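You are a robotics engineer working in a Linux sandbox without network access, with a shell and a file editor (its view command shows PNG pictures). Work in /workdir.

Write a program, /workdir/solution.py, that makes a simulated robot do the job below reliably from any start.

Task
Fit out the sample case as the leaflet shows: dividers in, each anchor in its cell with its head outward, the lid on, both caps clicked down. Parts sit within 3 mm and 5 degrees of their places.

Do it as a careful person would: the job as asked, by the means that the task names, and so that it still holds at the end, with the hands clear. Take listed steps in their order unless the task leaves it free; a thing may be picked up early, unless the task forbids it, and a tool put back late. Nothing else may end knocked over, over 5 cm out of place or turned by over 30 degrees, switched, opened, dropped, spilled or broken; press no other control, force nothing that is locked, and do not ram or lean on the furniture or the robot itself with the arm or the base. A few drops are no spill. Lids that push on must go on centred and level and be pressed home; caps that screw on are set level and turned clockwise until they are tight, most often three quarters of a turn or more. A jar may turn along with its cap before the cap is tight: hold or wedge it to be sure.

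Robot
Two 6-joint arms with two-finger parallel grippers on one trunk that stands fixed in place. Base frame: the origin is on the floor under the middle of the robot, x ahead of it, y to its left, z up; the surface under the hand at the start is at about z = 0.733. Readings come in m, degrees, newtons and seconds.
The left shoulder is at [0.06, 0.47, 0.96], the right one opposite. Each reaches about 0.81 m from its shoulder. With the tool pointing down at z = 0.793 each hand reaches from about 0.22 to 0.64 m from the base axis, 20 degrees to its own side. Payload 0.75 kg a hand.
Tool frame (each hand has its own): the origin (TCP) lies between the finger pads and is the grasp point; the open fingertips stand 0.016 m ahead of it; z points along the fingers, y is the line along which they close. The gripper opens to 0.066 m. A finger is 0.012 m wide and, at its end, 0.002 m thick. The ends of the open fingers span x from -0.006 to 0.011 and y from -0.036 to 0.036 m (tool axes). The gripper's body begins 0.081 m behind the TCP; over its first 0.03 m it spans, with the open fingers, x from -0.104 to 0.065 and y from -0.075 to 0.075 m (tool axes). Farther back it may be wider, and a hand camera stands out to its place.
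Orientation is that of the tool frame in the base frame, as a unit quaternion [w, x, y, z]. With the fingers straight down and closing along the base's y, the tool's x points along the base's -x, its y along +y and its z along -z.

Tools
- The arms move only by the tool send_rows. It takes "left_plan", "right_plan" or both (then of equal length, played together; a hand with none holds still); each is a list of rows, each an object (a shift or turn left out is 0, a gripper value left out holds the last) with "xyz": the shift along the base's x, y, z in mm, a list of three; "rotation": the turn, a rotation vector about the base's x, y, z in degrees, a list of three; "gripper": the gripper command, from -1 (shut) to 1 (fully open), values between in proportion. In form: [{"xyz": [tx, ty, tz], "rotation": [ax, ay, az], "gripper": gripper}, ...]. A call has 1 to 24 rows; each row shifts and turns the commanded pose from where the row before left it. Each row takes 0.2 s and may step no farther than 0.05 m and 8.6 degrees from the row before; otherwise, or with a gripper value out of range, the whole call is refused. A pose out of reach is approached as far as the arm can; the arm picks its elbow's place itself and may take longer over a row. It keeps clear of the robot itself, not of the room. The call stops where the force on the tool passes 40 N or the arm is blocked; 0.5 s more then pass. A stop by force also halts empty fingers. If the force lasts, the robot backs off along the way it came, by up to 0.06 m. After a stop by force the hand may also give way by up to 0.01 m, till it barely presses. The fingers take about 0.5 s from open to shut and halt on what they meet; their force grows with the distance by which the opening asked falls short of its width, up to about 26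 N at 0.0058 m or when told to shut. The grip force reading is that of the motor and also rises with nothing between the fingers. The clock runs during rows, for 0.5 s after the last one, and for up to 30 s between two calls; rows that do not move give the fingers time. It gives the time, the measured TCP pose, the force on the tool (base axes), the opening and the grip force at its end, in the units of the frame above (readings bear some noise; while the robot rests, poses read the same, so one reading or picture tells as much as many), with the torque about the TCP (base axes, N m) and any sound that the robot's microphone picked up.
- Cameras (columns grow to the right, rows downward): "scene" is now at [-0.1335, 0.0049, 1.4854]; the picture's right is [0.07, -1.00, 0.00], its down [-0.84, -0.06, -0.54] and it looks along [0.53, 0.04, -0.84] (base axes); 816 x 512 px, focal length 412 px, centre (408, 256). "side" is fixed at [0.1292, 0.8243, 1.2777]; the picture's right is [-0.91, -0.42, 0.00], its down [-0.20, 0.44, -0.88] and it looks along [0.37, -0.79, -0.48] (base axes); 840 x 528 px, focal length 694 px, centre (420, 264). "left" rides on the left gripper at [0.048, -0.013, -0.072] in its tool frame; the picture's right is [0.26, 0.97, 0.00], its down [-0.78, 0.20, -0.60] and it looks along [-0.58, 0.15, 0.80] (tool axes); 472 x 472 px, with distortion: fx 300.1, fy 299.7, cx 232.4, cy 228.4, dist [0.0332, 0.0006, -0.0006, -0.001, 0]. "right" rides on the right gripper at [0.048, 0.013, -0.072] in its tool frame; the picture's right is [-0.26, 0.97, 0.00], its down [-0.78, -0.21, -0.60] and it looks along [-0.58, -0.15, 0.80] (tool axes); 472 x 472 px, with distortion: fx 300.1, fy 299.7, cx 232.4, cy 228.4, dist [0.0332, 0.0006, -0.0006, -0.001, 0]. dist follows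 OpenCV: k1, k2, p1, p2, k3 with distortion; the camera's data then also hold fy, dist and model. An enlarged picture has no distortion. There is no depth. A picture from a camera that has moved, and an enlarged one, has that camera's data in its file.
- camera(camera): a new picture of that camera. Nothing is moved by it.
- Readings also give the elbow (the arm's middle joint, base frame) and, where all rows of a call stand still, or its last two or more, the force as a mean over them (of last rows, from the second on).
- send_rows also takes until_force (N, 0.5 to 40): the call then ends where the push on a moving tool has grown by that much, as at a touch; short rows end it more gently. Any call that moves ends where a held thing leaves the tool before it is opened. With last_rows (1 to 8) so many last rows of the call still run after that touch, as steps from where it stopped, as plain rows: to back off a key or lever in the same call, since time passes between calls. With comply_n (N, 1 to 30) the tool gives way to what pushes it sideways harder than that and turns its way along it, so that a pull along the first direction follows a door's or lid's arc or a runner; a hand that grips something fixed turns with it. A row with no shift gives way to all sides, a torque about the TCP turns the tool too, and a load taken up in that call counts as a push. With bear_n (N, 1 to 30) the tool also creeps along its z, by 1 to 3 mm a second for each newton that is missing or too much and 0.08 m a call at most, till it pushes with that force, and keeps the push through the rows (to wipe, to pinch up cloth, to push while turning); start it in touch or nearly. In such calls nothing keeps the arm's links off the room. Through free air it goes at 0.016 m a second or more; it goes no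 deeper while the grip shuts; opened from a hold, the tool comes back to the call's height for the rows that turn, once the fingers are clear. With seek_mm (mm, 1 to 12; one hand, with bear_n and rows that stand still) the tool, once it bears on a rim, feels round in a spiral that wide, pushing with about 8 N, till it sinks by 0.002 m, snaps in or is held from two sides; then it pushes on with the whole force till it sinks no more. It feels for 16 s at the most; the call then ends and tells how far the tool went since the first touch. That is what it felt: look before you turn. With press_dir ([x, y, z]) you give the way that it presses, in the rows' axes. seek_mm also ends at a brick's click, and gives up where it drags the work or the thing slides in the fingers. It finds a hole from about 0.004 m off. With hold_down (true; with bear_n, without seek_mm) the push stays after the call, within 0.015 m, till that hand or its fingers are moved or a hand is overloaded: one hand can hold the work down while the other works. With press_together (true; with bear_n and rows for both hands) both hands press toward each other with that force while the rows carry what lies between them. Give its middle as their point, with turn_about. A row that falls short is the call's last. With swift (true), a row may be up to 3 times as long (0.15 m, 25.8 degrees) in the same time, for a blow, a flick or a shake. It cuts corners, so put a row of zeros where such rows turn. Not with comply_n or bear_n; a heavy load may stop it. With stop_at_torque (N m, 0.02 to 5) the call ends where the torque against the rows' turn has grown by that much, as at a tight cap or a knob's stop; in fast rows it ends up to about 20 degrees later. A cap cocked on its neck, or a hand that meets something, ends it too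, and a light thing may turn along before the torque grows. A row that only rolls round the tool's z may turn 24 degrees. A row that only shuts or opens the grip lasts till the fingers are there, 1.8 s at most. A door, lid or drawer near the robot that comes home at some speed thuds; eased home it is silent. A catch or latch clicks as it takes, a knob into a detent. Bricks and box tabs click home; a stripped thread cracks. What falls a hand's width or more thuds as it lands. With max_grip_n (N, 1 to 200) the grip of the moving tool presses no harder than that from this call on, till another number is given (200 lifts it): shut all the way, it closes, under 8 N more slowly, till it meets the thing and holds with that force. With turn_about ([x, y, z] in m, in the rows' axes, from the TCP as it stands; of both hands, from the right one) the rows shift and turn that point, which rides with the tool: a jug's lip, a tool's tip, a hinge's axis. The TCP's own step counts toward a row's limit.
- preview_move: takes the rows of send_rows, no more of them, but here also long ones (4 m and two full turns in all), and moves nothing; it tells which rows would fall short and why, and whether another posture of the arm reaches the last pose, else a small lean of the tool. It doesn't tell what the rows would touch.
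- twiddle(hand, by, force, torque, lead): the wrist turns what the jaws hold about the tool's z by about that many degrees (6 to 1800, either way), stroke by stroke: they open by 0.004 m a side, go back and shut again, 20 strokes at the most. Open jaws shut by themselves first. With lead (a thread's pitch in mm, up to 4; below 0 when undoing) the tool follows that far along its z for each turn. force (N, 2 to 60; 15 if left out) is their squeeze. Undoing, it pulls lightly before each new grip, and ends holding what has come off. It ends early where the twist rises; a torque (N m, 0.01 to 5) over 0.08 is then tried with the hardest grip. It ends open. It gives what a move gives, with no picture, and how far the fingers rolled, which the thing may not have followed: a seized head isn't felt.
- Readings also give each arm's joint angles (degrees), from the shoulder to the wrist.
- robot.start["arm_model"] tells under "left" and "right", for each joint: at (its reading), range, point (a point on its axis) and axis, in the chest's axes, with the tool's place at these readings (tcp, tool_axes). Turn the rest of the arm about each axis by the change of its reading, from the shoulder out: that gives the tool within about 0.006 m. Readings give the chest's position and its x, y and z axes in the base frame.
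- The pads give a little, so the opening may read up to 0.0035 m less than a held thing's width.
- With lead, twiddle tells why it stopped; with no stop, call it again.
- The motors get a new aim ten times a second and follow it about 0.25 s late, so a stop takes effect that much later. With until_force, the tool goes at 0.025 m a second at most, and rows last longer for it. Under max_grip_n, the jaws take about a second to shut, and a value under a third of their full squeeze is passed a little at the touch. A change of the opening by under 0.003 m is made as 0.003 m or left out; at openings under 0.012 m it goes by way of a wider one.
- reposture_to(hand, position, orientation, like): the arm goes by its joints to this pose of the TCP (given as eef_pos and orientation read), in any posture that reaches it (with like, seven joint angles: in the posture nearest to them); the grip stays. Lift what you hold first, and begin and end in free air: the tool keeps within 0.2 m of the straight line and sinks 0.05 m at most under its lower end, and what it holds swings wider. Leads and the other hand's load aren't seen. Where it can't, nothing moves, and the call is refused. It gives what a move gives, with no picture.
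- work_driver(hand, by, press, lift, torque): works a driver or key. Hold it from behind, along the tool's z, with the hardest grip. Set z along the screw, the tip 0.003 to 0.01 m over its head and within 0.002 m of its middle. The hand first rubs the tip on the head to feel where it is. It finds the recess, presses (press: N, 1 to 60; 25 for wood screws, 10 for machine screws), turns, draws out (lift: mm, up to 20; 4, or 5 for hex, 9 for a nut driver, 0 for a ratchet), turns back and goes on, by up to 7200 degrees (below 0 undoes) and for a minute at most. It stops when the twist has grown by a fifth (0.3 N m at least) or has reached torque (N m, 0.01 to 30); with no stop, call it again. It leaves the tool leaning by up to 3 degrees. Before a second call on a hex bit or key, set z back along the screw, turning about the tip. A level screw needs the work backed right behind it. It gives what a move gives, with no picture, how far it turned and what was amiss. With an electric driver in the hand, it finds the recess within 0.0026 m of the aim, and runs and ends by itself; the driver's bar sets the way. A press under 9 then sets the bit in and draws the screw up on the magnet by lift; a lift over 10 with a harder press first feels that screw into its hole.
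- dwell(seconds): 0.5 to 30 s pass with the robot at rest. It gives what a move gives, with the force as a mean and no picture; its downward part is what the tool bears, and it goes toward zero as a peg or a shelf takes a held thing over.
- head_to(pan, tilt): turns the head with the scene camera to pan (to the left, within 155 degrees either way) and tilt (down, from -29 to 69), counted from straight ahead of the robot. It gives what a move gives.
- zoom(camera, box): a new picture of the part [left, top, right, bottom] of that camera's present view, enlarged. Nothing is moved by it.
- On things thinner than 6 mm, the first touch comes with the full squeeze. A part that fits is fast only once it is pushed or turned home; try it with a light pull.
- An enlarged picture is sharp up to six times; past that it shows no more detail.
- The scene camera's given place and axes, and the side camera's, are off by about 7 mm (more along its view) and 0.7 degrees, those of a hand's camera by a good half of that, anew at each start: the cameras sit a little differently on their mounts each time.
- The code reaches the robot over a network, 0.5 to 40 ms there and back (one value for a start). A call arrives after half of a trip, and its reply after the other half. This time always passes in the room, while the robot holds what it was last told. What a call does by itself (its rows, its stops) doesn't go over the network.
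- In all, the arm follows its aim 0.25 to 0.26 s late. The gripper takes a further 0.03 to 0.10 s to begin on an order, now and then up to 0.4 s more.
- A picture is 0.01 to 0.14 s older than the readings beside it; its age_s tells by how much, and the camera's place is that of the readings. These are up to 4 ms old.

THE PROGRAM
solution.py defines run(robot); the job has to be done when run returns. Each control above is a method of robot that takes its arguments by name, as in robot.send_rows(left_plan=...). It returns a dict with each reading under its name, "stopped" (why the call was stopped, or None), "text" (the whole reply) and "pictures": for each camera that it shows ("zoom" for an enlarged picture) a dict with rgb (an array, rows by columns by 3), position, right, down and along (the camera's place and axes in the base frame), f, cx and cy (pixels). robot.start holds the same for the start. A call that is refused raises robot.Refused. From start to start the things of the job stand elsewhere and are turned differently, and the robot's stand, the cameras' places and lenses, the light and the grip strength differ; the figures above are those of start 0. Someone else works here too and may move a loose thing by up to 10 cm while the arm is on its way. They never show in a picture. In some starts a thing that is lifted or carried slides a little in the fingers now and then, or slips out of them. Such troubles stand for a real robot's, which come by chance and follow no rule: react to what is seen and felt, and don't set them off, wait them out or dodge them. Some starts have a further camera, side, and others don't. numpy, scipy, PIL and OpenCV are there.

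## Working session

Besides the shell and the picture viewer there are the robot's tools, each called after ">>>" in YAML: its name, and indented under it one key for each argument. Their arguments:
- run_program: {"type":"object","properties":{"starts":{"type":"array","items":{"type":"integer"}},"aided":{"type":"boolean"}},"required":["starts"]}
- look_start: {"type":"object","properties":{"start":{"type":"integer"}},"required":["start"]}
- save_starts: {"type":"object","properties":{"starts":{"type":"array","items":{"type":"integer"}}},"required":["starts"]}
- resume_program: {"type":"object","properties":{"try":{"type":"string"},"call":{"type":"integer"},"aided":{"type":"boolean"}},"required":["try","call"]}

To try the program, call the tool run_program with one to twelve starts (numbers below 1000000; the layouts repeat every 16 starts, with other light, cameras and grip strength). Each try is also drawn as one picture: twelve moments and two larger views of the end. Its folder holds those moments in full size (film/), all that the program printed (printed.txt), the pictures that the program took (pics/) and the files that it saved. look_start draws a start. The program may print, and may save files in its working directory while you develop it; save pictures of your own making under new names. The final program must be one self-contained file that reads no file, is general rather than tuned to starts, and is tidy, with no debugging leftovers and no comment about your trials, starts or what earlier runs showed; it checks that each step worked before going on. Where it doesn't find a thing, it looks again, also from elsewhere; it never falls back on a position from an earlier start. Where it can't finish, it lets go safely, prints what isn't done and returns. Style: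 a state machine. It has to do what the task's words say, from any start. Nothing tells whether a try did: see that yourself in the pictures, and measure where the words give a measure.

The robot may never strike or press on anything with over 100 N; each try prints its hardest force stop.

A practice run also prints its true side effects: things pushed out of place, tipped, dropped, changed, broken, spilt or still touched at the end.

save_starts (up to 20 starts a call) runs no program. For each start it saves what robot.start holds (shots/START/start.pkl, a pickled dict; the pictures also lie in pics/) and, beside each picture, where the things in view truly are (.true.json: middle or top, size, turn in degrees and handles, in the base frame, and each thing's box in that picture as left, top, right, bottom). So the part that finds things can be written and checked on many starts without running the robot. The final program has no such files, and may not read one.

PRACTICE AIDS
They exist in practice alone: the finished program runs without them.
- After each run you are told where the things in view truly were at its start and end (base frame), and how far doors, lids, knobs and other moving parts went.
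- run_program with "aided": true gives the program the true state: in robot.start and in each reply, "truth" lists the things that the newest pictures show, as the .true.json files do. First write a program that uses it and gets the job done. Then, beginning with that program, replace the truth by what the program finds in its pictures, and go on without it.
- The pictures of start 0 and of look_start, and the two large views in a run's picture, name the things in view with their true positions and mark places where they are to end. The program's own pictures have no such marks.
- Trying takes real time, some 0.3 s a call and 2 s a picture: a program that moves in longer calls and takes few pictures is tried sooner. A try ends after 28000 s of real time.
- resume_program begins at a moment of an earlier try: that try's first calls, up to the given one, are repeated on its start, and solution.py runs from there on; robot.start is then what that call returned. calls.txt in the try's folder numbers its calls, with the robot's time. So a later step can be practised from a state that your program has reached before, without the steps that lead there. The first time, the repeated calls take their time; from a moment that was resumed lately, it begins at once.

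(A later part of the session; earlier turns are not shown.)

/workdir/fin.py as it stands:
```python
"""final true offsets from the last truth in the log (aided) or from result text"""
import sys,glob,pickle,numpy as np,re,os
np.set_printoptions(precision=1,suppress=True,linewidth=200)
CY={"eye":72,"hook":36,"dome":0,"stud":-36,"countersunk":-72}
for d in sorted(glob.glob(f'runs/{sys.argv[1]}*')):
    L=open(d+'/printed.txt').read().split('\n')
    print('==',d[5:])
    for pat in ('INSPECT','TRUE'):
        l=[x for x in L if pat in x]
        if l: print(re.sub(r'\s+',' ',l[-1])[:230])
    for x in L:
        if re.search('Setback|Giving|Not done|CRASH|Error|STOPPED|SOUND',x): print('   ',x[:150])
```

>>> run_program:
  starts: [144,148,162,163,164,165,166,167,168,169,170,171]
  aided: true

```text
start 144: the program ran to its end; ended at 1648 s after 1171 calls; force stops 0; side effects: none; picture: runs/053_start144/film.png
truly, at the start (base frame, m): wooden sample case middle [0.49, -0.068, 0.753], turned -92.0 degrees; red cross divider middle [0.301, -0.331, 0.751], turned -108.0 degrees; white long divider middle [0.326, -0.339, 0.751], turned -108.0 degrees; white long divider middle [0.35, -0.347, 0.751], turned -108.0 degrees; white long divider middle [0.375, -0.355, 0.751], turned -108.0 degrees; white long divider middle [0.4, -0.364, 0.751], turned -108.0 degrees; gold countersunk anchor middle [0.51, 0.313, 0.737], turned 81.0 degrees; gold stud anchor middle [0.335, 0.17, 0.738], turned 117.0 degrees; gold dome anchor middle [0.705, 0.206, 0.738], turned -52.0 degrees; gold hook anchor middle [0.431, 0.142, 0.739], turned 107.0 degrees; gold eye anchor middle [0.298, 0.288, 0.739], turned 82.0 degrees; silver countersunk anchor middle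 [0.401, 0.326, 0.737], turned -91.0 degrees; silver stud anchor middle [0.6, 0.149, 0.738], turned 95.0 degrees; silver dome anchor middle [0.299, 0.05, 0.738], turned -111.0 degrees; silver hook anchor middle [0.503, 0.166, 0.739], turned -87.0 degrees; silver eye anchor middle [0.45, 0.301, 0.739], turned 87.0 degrees
truly, at the end (base frame, m): wooden sample case middle [0.346, 0.032, 0.753], turned -92.0 degrees; red cross divider middle [0.346, 0.032, 0.748], turned 178.0 degrees; white long divider middle [0.292, 0.034, 0.748], turned -92.0 degrees; white long divider middle [0.327, 0.033, 0.748], turned -92.0 degrees; white long divider middle [0.363, 0.031, 0.748], turned -92.0 degrees; white long divider middle [0.4, 0.03, 0.748], turned -92.0 degrees; gold countersunk anchor middle [0.275, 0.091, 0.744], turned 59.0 degrees; gold stud anchor middle [0.31, 0.089, 0.744], turned 136.0 degrees; gold dome anchor middle [0.347, 0.086, 0.744], turned 6.0 degrees; gold hook anchor middle [0.383, 0.086, 0.745], turned -2.0 degrees; gold eye anchor middle [0.419, 0.086, 0.745], turned 89.0 degrees; silver countersunk anchor middle [0.272, -0.021, 0.744], turned -92.0 degrees; silver stud anchor middle [0.307, -0.023, 0.744], turned -7.0 degrees; silver dome anchor middle [0.344, -0.024, 0.744], turned -108.0 degrees; silver hook anchor middle [0.38, -0.025, 0.745], turned 179.0 degrees; silver eye anchor middle [0.415, -0.026, 0.745], turned -95.0 degrees

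start 148: the program ran to its end; ended at 1681 s after 1143 calls; force stops 0; side effects: none; picture: runs/053_start148/film.png
truly, at the start (base frame, m): wooden sample case middle [0.548, -0.027, 0.764], turned 100.0 degrees; red cross divider middle [0.389, -0.324, 0.762], turned -96.0 degrees; white long divider middle [0.415, -0.327, 0.762], turned -96.0 degrees; white long divider middle [0.441, -0.33, 0.762], turned -96.0 degrees; white long divider middle [0.467, -0.332, 0.762], turned -96.0 degrees; white long divider middle [0.493, -0.335, 0.762], turned -96.0 degrees; gold countersunk anchor middle [0.573, 0.355, 0.748], turned 80.0 degrees; gold stud anchor middle [0.47, 0.222, 0.749], turned 98.0 degrees; gold dome anchor middle [0.739, 0.365, 0.749], turned -124.0 degrees; gold hook anchor middle [0.523, 0.196, 0.75], turned 90.0 degrees; gold eye anchor middle [0.352, 0.313, 0.75], turned 88.0 degrees; silver countersunk anchor middle [0.448, 0.385, 0.748], turned -98.0 degrees; silver stud anchor middle [0.666, 0.197, 0.749], turned 95.0 degrees; silver dome anchor middle [0.377, 0.14, 0.749], turned -85.0 degrees; silver hook anchor middle [0.588, 0.203, 0.75], turned -103.0 degrees; silver eye anchor middle [0.5, 0.374, 0.75], turned 90.0 degrees
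truly, at the end (base frame, m): wooden sample case middle [0.371, 0.031, 0.764], turned 90.0 degrees; red cross divider middle [0.371, 0.031, 0.759], turned -180.0 degrees; white long divider middle [0.317, 0.031, 0.759], turned -90.0 degrees; white long divider middle [0.353, 0.031, 0.759], turned -90.0 degrees; white long divider middle [0.389, 0.031, 0.759], turned -90.0 degrees; white long divider middle [0.425, 0.032, 0.759], turned -90.0 degrees; gold countersunk anchor middle [0.442, -0.024, 0.755], turned -100.0 degrees; gold stud anchor middle [0.406, -0.024, 0.755], turned -92.0 degrees; gold dome anchor middle [0.371, -0.025, 0.755], turned -173.0 degrees; gold hook anchor middle [0.335, -0.024, 0.756], turned -180.0 degrees; gold eye anchor middle [0.299, -0.025, 0.756], turned -42.0 degrees; silver countersunk anchor middle [0.442, 0.087, 0.755], turned 89.0 degrees; silver stud anchor middle [0.406, 0.087, 0.755], turned 173.0 degrees; silver dome anchor middle [0.371, 0.086, 0.755], turned 87.0 degrees; silver hook anchor middle [0.335, 0.087, 0.756], turned 0.0 degrees; silver eye anchor middle [0.299, 0.088, 0.756], turned 74.0 degrees

start 162: the program ran to its end; ended at 1848 s after 1328 calls; force stops 0; side effects: none; picture: runs/053_start162/film.png
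truly, at the start (base frame, m): wooden sample case middle [0.572, -0.122, 0.752], turned 11.0 degrees; red cross divider middle [0.324, -0.388, 0.75], turned -104.0 degrees; white long divider middle [0.349, -0.394, 0.75], turned -104.0 degrees; white long divider middle [0.374, -0.4, 0.75], turned -104.0 degrees; white long divider middle [0.4, -0.407, 0.75], turned -104.0 degrees; white long divider middle [0.425, -0.413, 0.75], turned -104.0 degrees; gold countersunk anchor middle [0.71, 0.149, 0.736], turned 82.0 degrees; gold stud anchor middle [0.467, 0.099, 0.737], turned 77.0 degrees; gold dome anchor middle [0.622, 0.296, 0.737], turned -80.0 degrees; gold hook anchor middle [0.537, 0.13, 0.738], turned 73.0 degrees; gold eye anchor middle [0.38, 0.29, 0.738], turned 79.0 degrees; silver countersunk anchor middle [0.476, 0.295, 0.736], turned -95.0 degrees; silver stud anchor middle [0.651, 0.12, 0.737], turned 91.0 degrees; silver dome anchor middle [0.394, 0.144, 0.737], turned -107.0 degrees; silver hook anchor middle [0.602, 0.132, 0.738], turned -97.0 degrees; silver eye anchor middle [0.53, 0.279, 0.738], turned 68.0 degrees
truly, at the end (base frame, m): wooden sample case middle [0.37, 0.04, 0.752], turned 88.0 degrees; red cross divider middle [0.37, 0.04, 0.747], turned -2.0 degrees; white long divider middle [0.316, 0.042, 0.747], turned -92.0 degrees; white long divider middle [0.352, 0.041, 0.747], turned -92.0 degrees; white long divider middle [0.388, 0.039, 0.747], turned -92.0 degrees; white long divider middle [0.424, 0.038, 0.747], turned -92.0 degrees; gold countersunk anchor middle [0.439, -0.019, 0.743], turned -38.0 degrees; gold stud anchor middle [0.404, -0.017, 0.743], turned -91.0 degrees; gold dome anchor middle [0.366, -0.015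, 0.743], turned -28.0 degrees; gold hook anchor middle [0.332, -0.013, 0.744], turned 178.0 degrees; gold eye anchor middle [0.296, -0.012, 0.744], turned -86.0 degrees; silver countersunk anchor middle [0.444, 0.093, 0.743], turned 84.0 degrees; silver stud anchor middle [0.408, 0.094, 0.743], turned 171.0 degrees; silver dome anchor middle [0.371, 0.094, 0.743], turned 3.0 degrees; silver hook anchor middle [0.336, 0.097, 0.744], turned -2.0 degrees; silver eye anchor middle [0.3, 0.098, 0.744], turned 88.0 degrees

start 163: the program ran to its end; ended at 1643 s after 1172 calls; force stops 0; side effects: none; picture: runs/053_start163/film.png
truly, at the start (base frame, m): wooden sample case middle [0.529, -0.036, 0.755], turned -91.0 degrees; red cross divider middle [0.327, -0.387, 0.753], turned -67.0 degrees; white long divider middle [0.351, -0.377, 0.753], turned -67.0 degrees; white long divider middle [0.375, -0.366, 0.753], turned -67.0 degrees; white long divider middle [0.399, -0.356, 0.753], turned -67.0 degrees; white long divider middle [0.423, -0.346, 0.753], turned -67.0 degrees; gold countersunk anchor middle [0.501, 0.344, 0.739], turned 91.0 degrees; gold stud anchor middle [0.378, 0.142, 0.74], turned 68.0 degrees; gold dome anchor middle [0.646, 0.213, 0.74], turned -100.0 degrees; gold hook anchor middle [0.442, 0.227, 0.741], turned 95.0 degrees; gold eye anchor middle [0.323, 0.352, 0.741], turned 92.0 degrees; silver countersunk anchor middle [0.374, 0.327, 0.739], turned -79.0 degrees; silver stud anchor middle [0.59, 0.207, 0.74], turned 94.0 degrees; silver dome anchor middle [0.297, 0.166, 0.74], turned -90.0 degrees; silver hook anchor middle [0.529, 0.227, 0.741], turned -76.0 degrees; silver eye anchor middle [0.433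, 0.346, 0.741], turned 102.0 degrees
truly, at the end (base frame, m): wooden sample case middle [0.355, 0.03, 0.755], turned -91.0 degrees; red cross divider middle [0.355, 0.03, 0.75], turned -1.0 degrees; white long divider middle [0.301, 0.031, 0.75], turned -91.0 degrees; white long divider middle [0.336, 0.03, 0.75], turned -91.0 degrees; white long divider middle [0.372, 0.029, 0.75], turned -91.0 degrees; white long divider middle [0.408, 0.029, 0.75], turned -91.0 degrees; gold countersunk anchor middle [0.285, 0.086, 0.746], turned 142.0 degrees; gold stud anchor middle [0.32, 0.086, 0.746], turned 93.0 degrees; gold dome anchor middle [0.356, 0.085, 0.746], turned 6.0 degrees; gold hook anchor middle [0.392, 0.084, 0.747], turned -1.0 degrees; gold eye anchor middle [0.427, 0.084, 0.747], turned 90.0 degrees; silver countersunk anchor middle [0.282, -0.025, 0.745], turned -91.0 degrees; silver stud anchor middle [0.318, -0.026, 0.746], turned -91.0 degrees; silver dome anchor middle [0.353, -0.025, 0.746], turned -42.0 degrees; silver hook anchor middle [0.389, -0.026, 0.747], turned 179.0 degrees; silver eye anchor middle [0.424, -0.027, 0.747], turned -37.0 degrees

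start 164: the program ran to its end; ended at 1680 s after 1206 calls; force stops 0; side effects: none; picture: runs/053_start164/film.png
truly, at the start (base frame, m): wooden sample case middle [0.548, -0.027, 0.756], turned 100.0 degrees; red cross divider middle [0.389, -0.324, 0.755], turned -96.0 degrees; white long divider middle [0.415, -0.327, 0.755], turned -96.0 degrees; white long divider middle [0.441, -0.33, 0.755], turned -96.0 degrees; white long divider middle [0.467, -0.332, 0.755], turned -96.0 degrees; white long divider middle [0.493, -0.335, 0.755], turned -96.0 degrees; gold countersunk anchor middle [0.573, 0.355, 0.741], turned 80.0 degrees; gold stud anchor middle [0.47, 0.222, 0.741], turned 98.0 degrees; gold dome anchor middle [0.739, 0.365, 0.741], turned -124.0 degrees; gold hook anchor middle [0.523, 0.196, 0.742], turned 90.0 degrees; gold eye anchor middle [0.352, 0.313, 0.742], turned 88.0 degrees; silver countersunk anchor middle [0.448, 0.385, 0.741], turned -98.0 degrees; silver stud anchor middle [0.666, 0.197, 0.741], turned 95.0 degrees; silver dome anchor middle [0.377, 0.14, 0.741], turned -85.0 degrees; silver hook anchor middle [0.588, 0.203, 0.742], turned -103.0 degrees; silver eye anchor middle [0.5, 0.374, 0.742], turned 90.0 degrees
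truly, at the end (base frame, m): wooden sample case middle [0.375, 0.035, 0.756], turned 89.0 degrees; red cross divider middle [0.375, 0.035, 0.752], turned 179.0 degrees; white long divider middle [0.321, 0.036, 0.752], turned -91.0 degrees; white long divider middle [0.357, 0.035, 0.752], turned -91.0 degrees; white long divider middle [0.393, 0.035, 0.752], turned -91.0 degrees; white long divider middle [0.429, 0.034, 0.752], turned -91.0 degrees; gold countersunk anchor middle [0.445, -0.022, 0.747], turned -39.0 degrees; gold stud anchor middle [0.408, -0.021, 0.748], turned -82.0 degrees; gold dome anchor middle [0.374, -0.019, 0.748], turned -175.0 degrees; gold hook anchor middle [0.338, -0.02, 0.748], turned 179.0 degrees; gold eye anchor middle [0.302, -0.019, 0.749], turned -153.0 degrees; silver countersunk anchor middle [0.447, 0.089, 0.747], turned 50.0 degrees; silver stud anchor middle [0.411, 0.09, 0.748], turned 172.0 degrees; silver dome anchor middle [0.376, 0.09, 0.748], turned 39.0 degrees; silver hook anchor middle [0.34, 0.092, 0.748], turned -1.0 degrees; silver eye anchor middle [0.304, 0.092, 0.749], turned 70.0 degrees

start 165: the program ran to its end; ended at 1664 s after 1170 calls; force stops 0; side effects: none; picture: runs/053_start165/film.png
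truly, at the start (base frame, m): wooden sample case middle [0.495, 0.01, 0.759], turned -89.0 degrees; red cross divider middle [0.309, -0.305, 0.757], turned -87.0 degrees; white long divider middle [0.335, -0.304, 0.757], turned -87.0 degrees; white long divider middle [0.361, -0.303, 0.757], turned -87.0 degrees; white long divider middle [0.387, -0.301, 0.757], turned -87.0 degrees; white long divider middle [0.413, -0.3, 0.757], turned -87.0 degrees; gold countersunk anchor middle [0.537, 0.35, 0.743], turned 99.0 degrees; gold stud anchor middle [0.402, 0.216, 0.744], turned 81.0 degrees; gold dome anchor middle [0.587, 0.365, 0.744], turned -90.0 degrees; gold hook anchor middle [0.475, 0.229, 0.745], turned 89.0 degrees; gold eye anchor middle [0.33, 0.405, 0.745], turned 89.0 degrees; silver countersunk anchor middle [0.419, 0.413, 0.743], turned -92.0 degrees; silver stud anchor middle [0.581, 0.219, 0.744], turned 98.0 degrees; silver dome anchor middle [0.347, 0.147, 0.744], turned -87.0 degrees; silver hook anchor middle [0.527, 0.234, 0.745], turned -90.0 degrees; silver eye anchor middle [0.47, 0.364, 0.745], turned 87.0 degrees
truly, at the end (base frame, m): wooden sample case middle [0.352, 0.036, 0.759], turned -89.0 degrees; red cross divider middle [0.352, 0.036, 0.754], turned 1.0 degrees; white long divider middle [0.299, 0.035, 0.754], turned -89.0 degrees; white long divider middle [0.334, 0.036, 0.754], turned -89.0 degrees; white long divider middle [0.371, 0.037, 0.754], turned -89.0 degrees; white long divider middle [0.406, 0.037, 0.754], turned -89.0 degrees; gold countersunk anchor middle [0.278, 0.091, 0.75], turned 28.0 degrees; gold stud anchor middle [0.316, 0.09, 0.75], turned 92.0 degrees; gold dome anchor middle [0.352, 0.092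, 0.75], turned 121.0 degrees; gold hook anchor middle [0.388, 0.092, 0.751], turned 1.0 degrees; gold eye anchor middle [0.423, 0.093, 0.751], turned 105.0 degrees; silver countersunk anchor middle [0.281, -0.02, 0.75], turned -90.0 degrees; silver stud anchor middle [0.317, -0.02, 0.75], turned -5.0 degrees; silver dome anchor middle [0.353, -0.019, 0.751], turned -72.0 degrees; silver hook anchor middle [0.388, -0.018, 0.751], turned -179.0 degrees; silver eye anchor middle [0.424, -0.018, 0.751], turned -67.0 degrees

start 166: the program ran to its end; ended at 1665 s after 1185 calls; force stops 0; side effects: none; picture: runs/053_start166/film.png
truly, at the start (base frame, m): wooden sample case middle [0.491, 0.087, 0.759], turned -74.0 degrees; red cross divider middle [0.297, -0.243, 0.758], turned -86.0 degrees; white long divider middle [0.323, -0.242, 0.758], turned -86.0 degrees; white long divider middle [0.349, -0.24, 0.758], turned -86.0 degrees; white long divider middle [0.375, -0.238, 0.758], turned -86.0 degrees; white long divider middle [0.401, -0.236, 0.758], turned -86.0 degrees; gold countersunk anchor middle [0.452, 0.466, 0.744], turned 100.0 degrees; gold stud anchor middle [0.341, 0.303, 0.744], turned 68.0 degrees; gold dome anchor middle [0.58, 0.409, 0.744], turned -84.0 degrees; gold hook anchor middle [0.411, 0.308, 0.745], turned 97.0 degrees; gold eye anchor middle [0.249, 0.415, 0.745], turned 99.0 degrees; silver countersunk anchor middle [0.319, 0.457, 0.744], turned -82.0 degrees; silver stud anchor middle [0.539, 0.31, 0.744], turned 95.0 degrees; silver dome anchor middle [0.267, 0.291, 0.744], turned -87.0 degrees; silver hook anchor middle [0.468, 0.338, 0.745], turned -75.0 degrees; silver eye anchor middle [0.376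, 0.429, 0.745], turned 88.0 degrees
truly, at the end (base frame, m): wooden sample case middle [0.353, 0.03, 0.759], turned -84.0 degrees; red cross divider middle [0.353, 0.03, 0.755], turned 6.0 degrees; white long divider middle [0.299, 0.025, 0.755], turned -84.0 degrees; white long divider middle [0.335, 0.028, 0.755], turned -84.0 degrees; white long divider middle [0.37, 0.032, 0.755], turned -84.0 degrees; white long divider middle [0.406, 0.036, 0.755], turned -84.0 degrees; gold countersunk anchor middle [0.276, 0.078, 0.75], turned 96.0 degrees; gold stud anchor middle [0.311, 0.081, 0.751], turned 84.0 degrees; gold dome anchor middle [0.346, 0.086, 0.751], turned 93.0 degrees; gold hook anchor middle [0.384, 0.089, 0.751], turned 5.0 degrees; gold eye anchor middle [0.419, 0.094, 0.752], turned 132.0 degrees; silver countersunk anchor middle [0.287, -0.032, 0.75], turned -84.0 degrees; silver stud anchor middle [0.322, -0.03, 0.751], turned -35.0 degrees; silver dome anchor middle [0.359, -0.025, 0.751], turned -1.0 degrees; silver hook anchor middle [0.394, -0.021, 0.751], turned -174.0 degrees; silver eye anchor middle [0.43, -0.019, 0.752], turned -83.0 degrees

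start 167: the program ran to its end; ended at 381 s after 323 calls; force stops 0; side effects: none; picture: runs/053_start167/film.png
truly, at the start (base frame, m): wooden sample case middle [0.551, -0.008, 0.747], turned 84.0 degrees; red cross divider middle [0.251, -0.327, 0.746], turned -100.0 degrees; white long divider middle [0.276, -0.332, 0.746], turned -100.0 degrees; white long divider middle [0.302, -0.337, 0.746], turned -100.0 degrees; white long divider middle [0.327, -0.341, 0.746], turned -100.0 degrees; white long divider middle [0.353, -0.346, 0.746], turned -100.0 degrees; gold countersunk anchor middle [0.556, 0.351, 0.732], turned 73.0 degrees; gold stud anchor middle [0.403, 0.199, 0.732], turned 84.0 degrees; gold dome anchor middle [0.672, 0.346, 0.733], turned -112.0 degrees; gold hook anchor middle [0.458, 0.212, 0.733], turned 86.0 degrees; gold eye anchor middle [0.33, 0.272, 0.733], turned 107.0 degrees; silver countersunk anchor middle [0.434, 0.336, 0.732], turned -113.0 degrees; silver stud anchor middle [0.644, 0.21, 0.732], turned 63.0 degrees; silver dome anchor middle [0.326, 0.153, 0.733], turned -73.0 degrees; silver hook anchor middle [0.568, 0.205, 0.733], turned -86.0 degrees; silver eye anchor middle [0.497, 0.359, 0.733], turned 80.0 degrees
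truly, at the end (base frame, m): wooden sample case middle [0.36, 0.041, 0.747], turned 95.0 degrees; red cross divider middle [0.251, -0.327, 0.746], turned -100.0 degrees; white long divider middle [0.276, -0.332, 0.746], turned -100.0 degrees; white long divider middle [0.302, -0.337, 0.746], turned -100.0 degrees; white long divider middle [0.327, -0.341, 0.746], turned -100.0 degrees; white long divider middle [0.353, -0.346, 0.746], turned -100.0 degrees; gold countersunk anchor middle [0.556, 0.351, 0.732], turned 73.0 degrees; gold stud anchor middle [0.446, 0.241, 0.732], turned -5.0 degrees; gold dome anchor middle [0.672, 0.346, 0.733], turned -112.0 degrees; gold hook anchor middle [0.36, 0.407, 0.733], turned -61.0 degrees; gold eye anchor middle [0.33, 0.272, 0.733], turned 107.0 degrees; silver countersunk anchor middle [0.434, 0.336, 0.732], turned -113.0 degrees; silver stud anchor middle [0.644, 0.21, 0.732], turned 63.0 degrees; silver dome anchor middle [0.434, 0.48, 0.733], turned -73.0 degrees; silver hook anchor middle [0.568, 0.205, 0.733], turned -86.0 degrees; silver eye anchor middle [0.497, 0.359, 0.733], turned 80.0 degrees

start 168: the program ran to its end; ended at 1772 s after 1274 calls; force stops 0; side effects: none; picture: runs/053_start168/film.png
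truly, at the start (base frame, m): wooden sample case middle [0.513, -0.056, 0.747], turned -102.0 degrees; red cross divider middle [0.28, -0.373, 0.745], turned -92.0 degrees; white long divider middle [0.306, -0.374, 0.745], turned -92.0 degrees; white long divider middle [0.332, -0.375, 0.745], turned -92.0 degrees; white long divider middle [0.358, -0.376, 0.745], turned -92.0 degrees; white long divider middle [0.384, -0.377, 0.745], turned -92.0 degrees; gold countersunk anchor middle [0.482, 0.367, 0.731], turned 77.0 degrees; gold stud anchor middle [0.354, 0.162, 0.732], turned 82.0 degrees; gold dome anchor middle [0.566, 0.352, 0.732], turned -105.0 degrees; gold hook anchor middle [0.405, 0.2, 0.733], turned 89.0 degrees; gold eye anchor middle [0.316, 0.339, 0.733], turned 93.0 degrees; silver countersunk anchor middle [0.373, 0.373, 0.731], turned -86.0 degrees; silver stud anchor middle [0.593, 0.184, 0.732], turned 80.0 degrees; silver dome anchor middle [0.305, 0.199, 0.732], turned -90.0 degrees; silver hook anchor middle [0.5, 0.209, 0.733], turned -74.0 degrees; silver eye anchor middle [0.42, 0.331, 0.733], turned 91.0 degrees
truly, at the end (base frame, m): wooden sample case middle [0.361, 0.033, 0.747], turned -91.0 degrees; red cross divider middle [0.361, 0.033, 0.742], turned -2.0 degrees; white long divider middle [0.306, 0.034, 0.742], turned -91.0 degrees; white long divider middle [0.342, 0.034, 0.742], turned -91.0 degrees; white long divider middle [0.378, 0.032, 0.742], turned -91.0 degrees; white long divider middle [0.415, 0.032, 0.742], turned -91.0 degrees; gold countersunk anchor middle [0.292, 0.09, 0.738], turned 157.0 degrees; gold stud anchor middle [0.326, 0.089, 0.738], turned 90.0 degrees; gold dome anchor middle [0.362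, 0.088, 0.738], turned 52.0 degrees; gold hook anchor middle [0.398, 0.087, 0.739], turned -2.0 degrees; gold eye anchor middle [0.433, 0.087, 0.739], turned 65.0 degrees; silver countersunk anchor middle [0.288, -0.02, 0.738], turned -92.0 degrees; silver stud anchor middle [0.324, -0.021, 0.738], turned -8.0 degrees; silver dome anchor middle [0.359, -0.022, 0.738], turned -134.0 degrees; silver hook anchor middle [0.395, -0.023, 0.739], turned 179.0 degrees; silver eye anchor middle [0.432, -0.024, 0.739], turned -107.0 degrees

start 169: the program ran to its end; ended at 1581 s after 1097 calls; force stops 0; side effects: none; picture: runs/053_start169/film.png
truly, at the start (base frame, m): wooden sample case middle [0.464, 0.019, 0.747], turned -87.0 degrees; red cross divider middle [0.295, -0.313, 0.745], turned -91.0 degrees; white long divider middle [0.321, -0.313, 0.745], turned -91.0 degrees; white long divider middle [0.347, -0.314, 0.745], turned -91.0 degrees; white long divider middle [0.373, -0.314, 0.745], turned -91.0 degrees; white long divider middle [0.399, -0.314, 0.745], turned -91.0 degrees; gold countersunk anchor middle [0.588, 0.348, 0.731], turned 99.0 degrees; gold stud anchor middle [0.342, 0.225, 0.732], turned 96.0 degrees; gold dome anchor middle [0.655, 0.364, 0.732], turned -95.0 degrees; gold hook anchor middle [0.416, 0.243, 0.733], turned 97.0 degrees; gold eye anchor middle [0.339, 0.366, 0.733], turned 91.0 degrees; silver countersunk anchor middle [0.229, 0.305, 0.731], turned -90.0 degrees; silver stud anchor middle [0.6, 0.221, 0.732], turned 114.0 degrees; silver dome anchor middle [0.291, 0.202, 0.732], turned -81.0 degrees; silver hook anchor middle [0.472, 0.228, 0.733], turned -85.0 degrees; silver eye anchor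 middle [0.518, 0.294, 0.733], turned 97.0 degrees
truly, at the end (base frame, m): wooden sample case middle [0.351, 0.029, 0.747], turned -87.0 degrees; red cross divider middle [0.351, 0.029, 0.742], turned 3.0 degrees; white long divider middle [0.298, 0.026, 0.742], turned -87.0 degrees; white long divider middle [0.333, 0.028, 0.742], turned -87.0 degrees; white long divider middle [0.37, 0.03, 0.742], turned -87.0 degrees; white long divider middle [0.405, 0.032, 0.742], turned -87.0 degrees; gold countersunk anchor middle [0.276, 0.081, 0.738], turned 95.0 degrees; gold stud anchor middle [0.312, 0.083, 0.738], turned 96.0 degrees; gold dome anchor middle [0.348, 0.084, 0.739], turned 10.0 degrees; gold hook anchor middle [0.385, 0.087, 0.739], turned 3.0 degrees; gold eye anchor middle [0.422, 0.089, 0.739], turned 156.0 degrees; silver countersunk anchor middle [0.229, 0.305, 0.731], turned -90.0 degrees; silver stud anchor middle [0.319, -0.028, 0.738], turned -3.0 degrees; silver dome anchor middle [0.354, -0.026, 0.739], turned -86.0 degrees; silver hook anchor middle [0.389, -0.023, 0.739], turned -177.0 degrees; silver eye anchor middle [0.428, -0.023, 0.739], turned -140.0 degrees

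start 170: the program ran to its end; ended at 1598 s after 1132 calls; force stops 0; side effects: none; picture: runs/053_start170/film.png
truly, at the start (base frame, m): wooden sample case middle [0.477, 0.011, 0.763], turned -97.0 degrees; red cross divider middle [0.252, -0.318, 0.762], turned -84.0 degrees; white long divider middle [0.278, -0.315, 0.762], turned -84.0 degrees; white long divider middle [0.304, -0.312, 0.762], turned -84.0 degrees; white long divider middle [0.329, -0.309, 0.762], turned -84.0 degrees; white long divider middle [0.355, -0.306, 0.762], turned -84.0 degrees; gold countersunk anchor middle [0.552, 0.37, 0.748], turned 97.0 degrees; gold stud anchor middle [0.297, 0.148, 0.749], turned 72.0 degrees; gold dome anchor middle [0.695, 0.27, 0.749], turned -76.0 degrees; gold hook anchor middle [0.47, 0.244, 0.75], turned 97.0 degrees; gold eye anchor middle [0.345, 0.419, 0.75], turned 80.0 degrees; silver countersunk anchor middle [0.443, 0.401, 0.748], turned -86.0 degrees; silver stud anchor middle [0.614, 0.208, 0.749], turned 62.0 degrees; silver dome anchor middle [0.332, 0.269, 0.749], turned -99.0 degrees; silver hook anchor middle [0.55, 0.207, 0.75], turned -98.0 degrees; silver eye anchor middle [0.494, 0.37, 0.75], turned 83.0 degrees
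truly, at the end (base frame, m): wooden sample case middle [0.348, 0.035, 0.763], turned -85.0 degrees; red cross divider middle [0.348, 0.035, 0.759], turned 5.0 degrees; white long divider middle [0.294, 0.03, 0.759], turned -85.0 degrees; white long divider middle [0.33, 0.033, 0.759], turned -85.0 degrees; white long divider middle [0.366, 0.037, 0.759], turned -85.0 degrees; white long divider middle [0.402, 0.04, 0.759], turned -85.0 degrees; gold countersunk anchor middle [0.275, 0.085, 0.754], turned -179.0 degrees; gold stud anchor middle [0.309, 0.086, 0.755], turned 170.0 degrees; gold dome anchor middle [0.348, 0.09, 0.755], turned 97.0 degrees; gold hook anchor middle [0.38, 0.091, 0.755], turned 6.0 degrees; gold eye anchor middle [0.418, 0.093, 0.756], turned 94.0 degrees; silver countersunk anchor middle [0.282, -0.027, 0.754], turned -93.0 degrees; silver stud anchor middle [0.318, -0.026, 0.755], turned -3.0 degrees; silver dome anchor middle [0.354, -0.023, 0.755], turned -120.0 degrees; silver hook anchor middle [0.39, -0.02, 0.755], turned -176.0 degrees; silver eye anchor middle [0.427, -0.02, 0.756], turned -140.0 degrees

start 171: the program ran to its end; ended at 1705 s after 1213 calls; force stops 0; side effects: none; picture: runs/053_start171/film.png
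truly, at the start (base frame, m): wooden sample case middle [0.547, -0.031, 0.753], turned -91.0 degrees; red cross divider middle [0.345, -0.312, 0.751], turned -93.0 degrees; white long divider middle [0.371, -0.313, 0.751], turned -93.0 degrees; white long divider middle [0.397, -0.314, 0.751], turned -93.0 degrees; white long divider middle [0.423, -0.315, 0.751], turned -93.0 degrees; white long divider middle [0.449, -0.317, 0.751], turned -93.0 degrees; gold countersunk anchor middle [0.617, 0.301, 0.737], turned 89.0 degrees; gold stud anchor middle [0.479, 0.179, 0.738], turned 88.0 degrees; gold dome anchor middle [0.716, 0.284, 0.738], turned -96.0 degrees; gold hook anchor middle [0.547, 0.181, 0.739], turned 79.0 degrees; gold eye anchor middle [0.395, 0.332, 0.739], turned 88.0 degrees; silver countersunk anchor middle [0.477, 0.316, 0.737], turned -97.0 degrees; silver stud anchor middle [0.66, 0.188, 0.738], turned 97.0 degrees; silver dome anchor middle [0.403, 0.133, 0.738], turned -104.0 degrees; silver hook anchor middle [0.599, 0.173, 0.739], turned -93.0 degrees; silver eye anchor middle [0.552, 0.312, 0.739], turned 103.0 degrees
truly, at the end (base frame, m): wooden sample case middle [0.367, 0.041, 0.753], turned -91.0 degrees; red cross divider middle [0.367, 0.041, 0.748], turned -1.0 degrees; white long divider middle [0.313, 0.042, 0.748], turned -91.0 degrees; white long divider middle [0.349, 0.042, 0.748], turned -91.0 degrees; white long divider middle [0.385, 0.04, 0.748], turned -91.0 degrees; white long divider middle [0.422, 0.041, 0.748], turned -91.0 degrees; gold countersunk anchor middle [0.296, 0.097, 0.744], turned 65.0 degrees; gold stud anchor middle [0.332, 0.096, 0.744], turned 87.0 degrees; gold dome anchor middle [0.368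, 0.096, 0.745], turned 7.0 degrees; gold hook anchor middle [0.403, 0.096, 0.745], turned 0.0 degrees; gold eye anchor middle [0.438, 0.096, 0.745], turned 91.0 degrees; silver countersunk anchor middle [0.295, -0.014, 0.744], turned -90.0 degrees; silver stud anchor middle [0.331, -0.015, 0.744], turned -7.0 degrees; silver dome anchor middle [0.367, -0.014, 0.744], turned -90.0 degrees; silver hook anchor middle [0.402, -0.014, 0.745], turned 179.0 degrees; silver eye anchor middle [0.438, -0.015, 0.745], turned -93.0 degrees
```

```bash
cd /workdir; ./py fin.py 053 | grep -v SOUND | cut -c1-200
```

```text
== 053_start144
1170 1635 INSPECT x [ 0.4 -0.5 -1.7 0.2 1.2 -0. 0.4 0.4 0.3 -0.1] y [-0.2 0.2 0.5 -0.8 -0. -0.6 -0.2 0.5 -1.1 -0. ] not seated [] [ 0.8 0. 0. 0.8 0.5 -0. ] [0. 0.2 0. 0. 0.2 0. ] [0.1 0.1 0. 0.1 0.1 0
1170 1635 TRUE x [-1.5 -0.2 1.5 -0.2 -1. 0.5 0.8 0.5 0.8 0.1] y [-0.9 -0.9 -0.9 -2. -1. -1. -0. -0. -1.1 -0.1]
    Setback: the gold hook anchor has rolled on.
    Setback: the first cap is not where it was.
== 053_start148
1142 1669 INSPECT x [-0.1 -0.2 0.1 -0.8 0.1 1.3 0.5 -0.3 0.2 0.3] y [-0.5 -0.1 0.1 0.3 0.4 -0.3 -0.8 -0.1 0.5 0.7] not seated [] [ 0.6 0.8 0. 0.6 -0.6 -0. ] [-0. -0.1 0. -0. -0.1 0. ] [ 0.1 -0.2 -0. 0
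1142 1669 TRUE x [-1. 0. -0.5 0.5 0.5 2. 1. -0.5 0.5 0.5] y [0. 0. 0. 1. 1. 0. 0. 0. 1. 1.]
== 053_start162
1327 1836 INSPECT x [-1.1 -1. -0.5 0.2 -0.1 0.1 0.2 -0.8 0.1 0.4] y [-0.5 -0.2 1.5 -0.3 0.6 -0.3 0.1 1.4 0.1 0.1] not seated [] [-0.5 -0.7 -0. -0.5 -0.5 0. ] [ 0. -0.2 -0. 0. -0.2 -0. ] [ 0.1 -0.3 -0.
1327 1836 TRUE x [ 0.5 0.7 0.4 -0.3 -1.1 0.5 0.8 -1.5 -0.2 0.1] y [ 0.1 0.1 2.1 0. 1. -0. -0. 0.9 -0.1 -0.1]
    Setback: the left arm stopped: out of reach.
    Setback: the lid is not where it was.
== 053_start163
1171 1632 INSPECT x [-0.2 -0.4 -0.4 0.1 -0.1 -0. -0.3 -0.8 0.5 0.5] y [-0.8 0.7 0.6 0.3 0.9 -1.8 -0. -0.8 0.2 0.5] not seated [] [ 0.2 0.8 -0. 0.2 0.1 0. ] [-0.1 0. -0. -0.1 0. -0. ] [-0.1 0.1 -0. -0.
1171 1632 TRUE x [-0.2 0.4 0.5 0.1 0.7 0.7 0.4 -0.5 1.1 0.8] y [-1. 0.1 0. 0. 1. -2. -1. -1. -0. -0. ]
    Setback: the silver hook anchor has rolled on.
== 053_start164
1205 1668 INSPECT x [-0.3 0.1 -1.9 -0.7 0.6 -0.2 0.7 -0.1 -0.1 -0.2] y [-0.2 -0.2 0.1 1.6 1.4 -0.8 -0.6 -0.2 0.7 0.7] not seated [] [ 0.3 -0.9 0. 0.3 -0.3 -0. ] [-0. -0.3 -0. -0. -0.3 -0. ] [-0.1 0. 0
1205 1668 TRUE x [-0.2 -0.6 1.5 0.1 -0.3 0.7 1.4 -0.5 0.1 -0.3] y [ 0. 0. 0.1 2. 1. -0. -0. -0. 1. 1. ]
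    Setback: the gold hook anchor has rolled on.
== 053_start165
1169 1652 INSPECT x [-0.2 0.1 -0.1 -0.8 0.2 -0.8 -0.7 -0. -0.1 -0.7] y [-0.1 0.9 0.6 0.6 -1. -1. -0.7 -0.3 0.2 -0.2] not seated [] [ 0.8 -0.3 0. 0.8 0.3 -0. ] [0. 0.1 0. 0. 0.1 0. ] [-0.1 0. -0. -0.1 
1169 1652 TRUE x [-0.7 -0.3 -0.5 0.9 -0.8 0.2 -0.4 -0.5 -0.1 -0.7] y [-0. 1. 1. 0.9 -1. -1. -0.9 0. 0. 0. ]
    Setback: the second cap is not where it was.
== 053_start166
1184 1653 INSPECT x [ 0.7 0. 0.3 -0.7 0.7 1.1 0. 0.4 0.5 -0.4] y [ 0.2 1.4 -0.6 -0.3 0.3 -0.3 -0.8 -0.2 -0.9 0. ] not seated [] [ 0.9 -0.4 -0. 0.9 -0.9 0. ] [-0.1 0.1 -0. -0.1 0.1 -0. ] [0.1 0. 0. 0.1
1184 1653 TRUE x [-1.7 -0.4 -0.9 0.4 -0.3 1.7 -0. -0.2 0.9 -0.7] y [ 0.3 1. -1.1 -0.4 0.4 -0.5 -0.6 0.2 -1.1 -0.1]
    Setback: the first cap is not where it was.
== 053_start167
    Setback: no hand reaches the cross divider.
    Setback: no hand reaches the cross divider.
    Setback: no hand reaches the cross divider.
    Setback: no hand reaches the cross divider.
    Setback: no hand reaches the cross divider.
    Setback: no hand reaches the cross divider.
    Setback: no hand reaches the cross divider.
    Setback: no hand reaches the cross divider.
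    Giving up: could not set aside the cross divider.
    Not done: cross divider, long divider 1, long divider 2, long divider 3, long divider 4, gold eye anchor, gold hook anchor, gold dome anchor, gold stu
== 053_start168
1273 1760 INSPECT x [-0. -0.1 -0.7 -0.5 -0. -0.5 -0.2 -0.3 -0.4 -0.2] y [-1. 0.5 0.1 0.3 1.7 0.5 -0.4 0.4 0.6 0.4] not seated [] [-0. 0.5 -0. -0. 0.3 0. ] [0. 0.1 0. 0. 0.1 0. ] [-0.1 0. -0. -0.1 0. -
1273 1760 TRUE x [-0.2 0.4 0.5 0.1 -0.3 0.7 0.4 -0.5 -0.9 -1.2] y [-1. 0.1 0. 0. 2. -0. -1. -1. -0.1 -0.1]
    Setback: the second cap is not where it was.
== 053_start169
1095 1572 INSPECT x [-0.2 0.3 -0.1 0.5 0. 0.6 -0.5 -0.5 -0.1] y [ 2. 1.3 -0.2 0. 0.1 1.5 -0.6 -0.5 0.6] not seated ['silver countersunk anchor', 'lid', 'first cap', 'second cap']
1095 1572 TRUE x [-1.2 -1.1 0.4 -0.5 -0.4 0.9 -1.1 -0.4 -0.3] y [ 2. 1. -0.1 -0.1 -0.2 2.2 -0.8 0.1 1.1]
    Giving up: could not find the silver countersunk anchor.
    Not done: silver countersunk anchor, lid, first cap, second cap.
== 053_start170
1131 1585 INSPECT x [-4.1 -2.1 -0.8 -0.6 1.2 5.3 2.5 2. 1.6 0.2] y [2.8 1.4 5.3 2.1 4.3 2. 1.3 0.5 0.9 0.5] not seated [] [-0.8 0.4 -0. -0.8 -0.7 0. ] [-0.1 -0.1 -0. -0.1 -0.1 -0. ] [-0.3 -0.1 -0. -0.
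1131 1585 TRUE x [ 3.4 2. 0.7 1.3 -0.7 6.6 3.4 2.8 2.7 0.5] y [2.8 0.8 4.8 1.6 3.6 1.9 1. 0.9 0.8 0.8]
    Not done: gold eye anchor (off its place), gold dome anchor (off its place), gold countersunk anchor (off its place), silver eye anchor (off its place
== 053_start171
1200 1674 INSPECT x [ 0.2 0.2 -0.4 -0.9 -0.7 -0.2 -0.5 -0.6 0.8 1. ] y [-1.5 -0.3 0.4 0.1 0.3 -0. 0.3 0.9 1. 0.5] not seated ['lid', 'first cap', 'second cap']
1200 1674 TRUE x [-1.2 -0.6 0.5 1.1 0.7 -0.3 -0.6 -0.5 1.1 0.7] y [-2. -1. 0. 0. 0. -0. -0. 1. 1. 1.]
    Setback: the case is not where it was.
    Setback: the case is not where it was.
    Setback: the case is not where it was.
    Setback: the case is not where it was.
    Setback: the case is not where it was.
    Setback: the case is not where it was.
    Setback: the case is not where it was.
    Setback: the case is not where it was.
    Giving up: could not seat the lid.
    Not done: lid, first cap, second cap.
```

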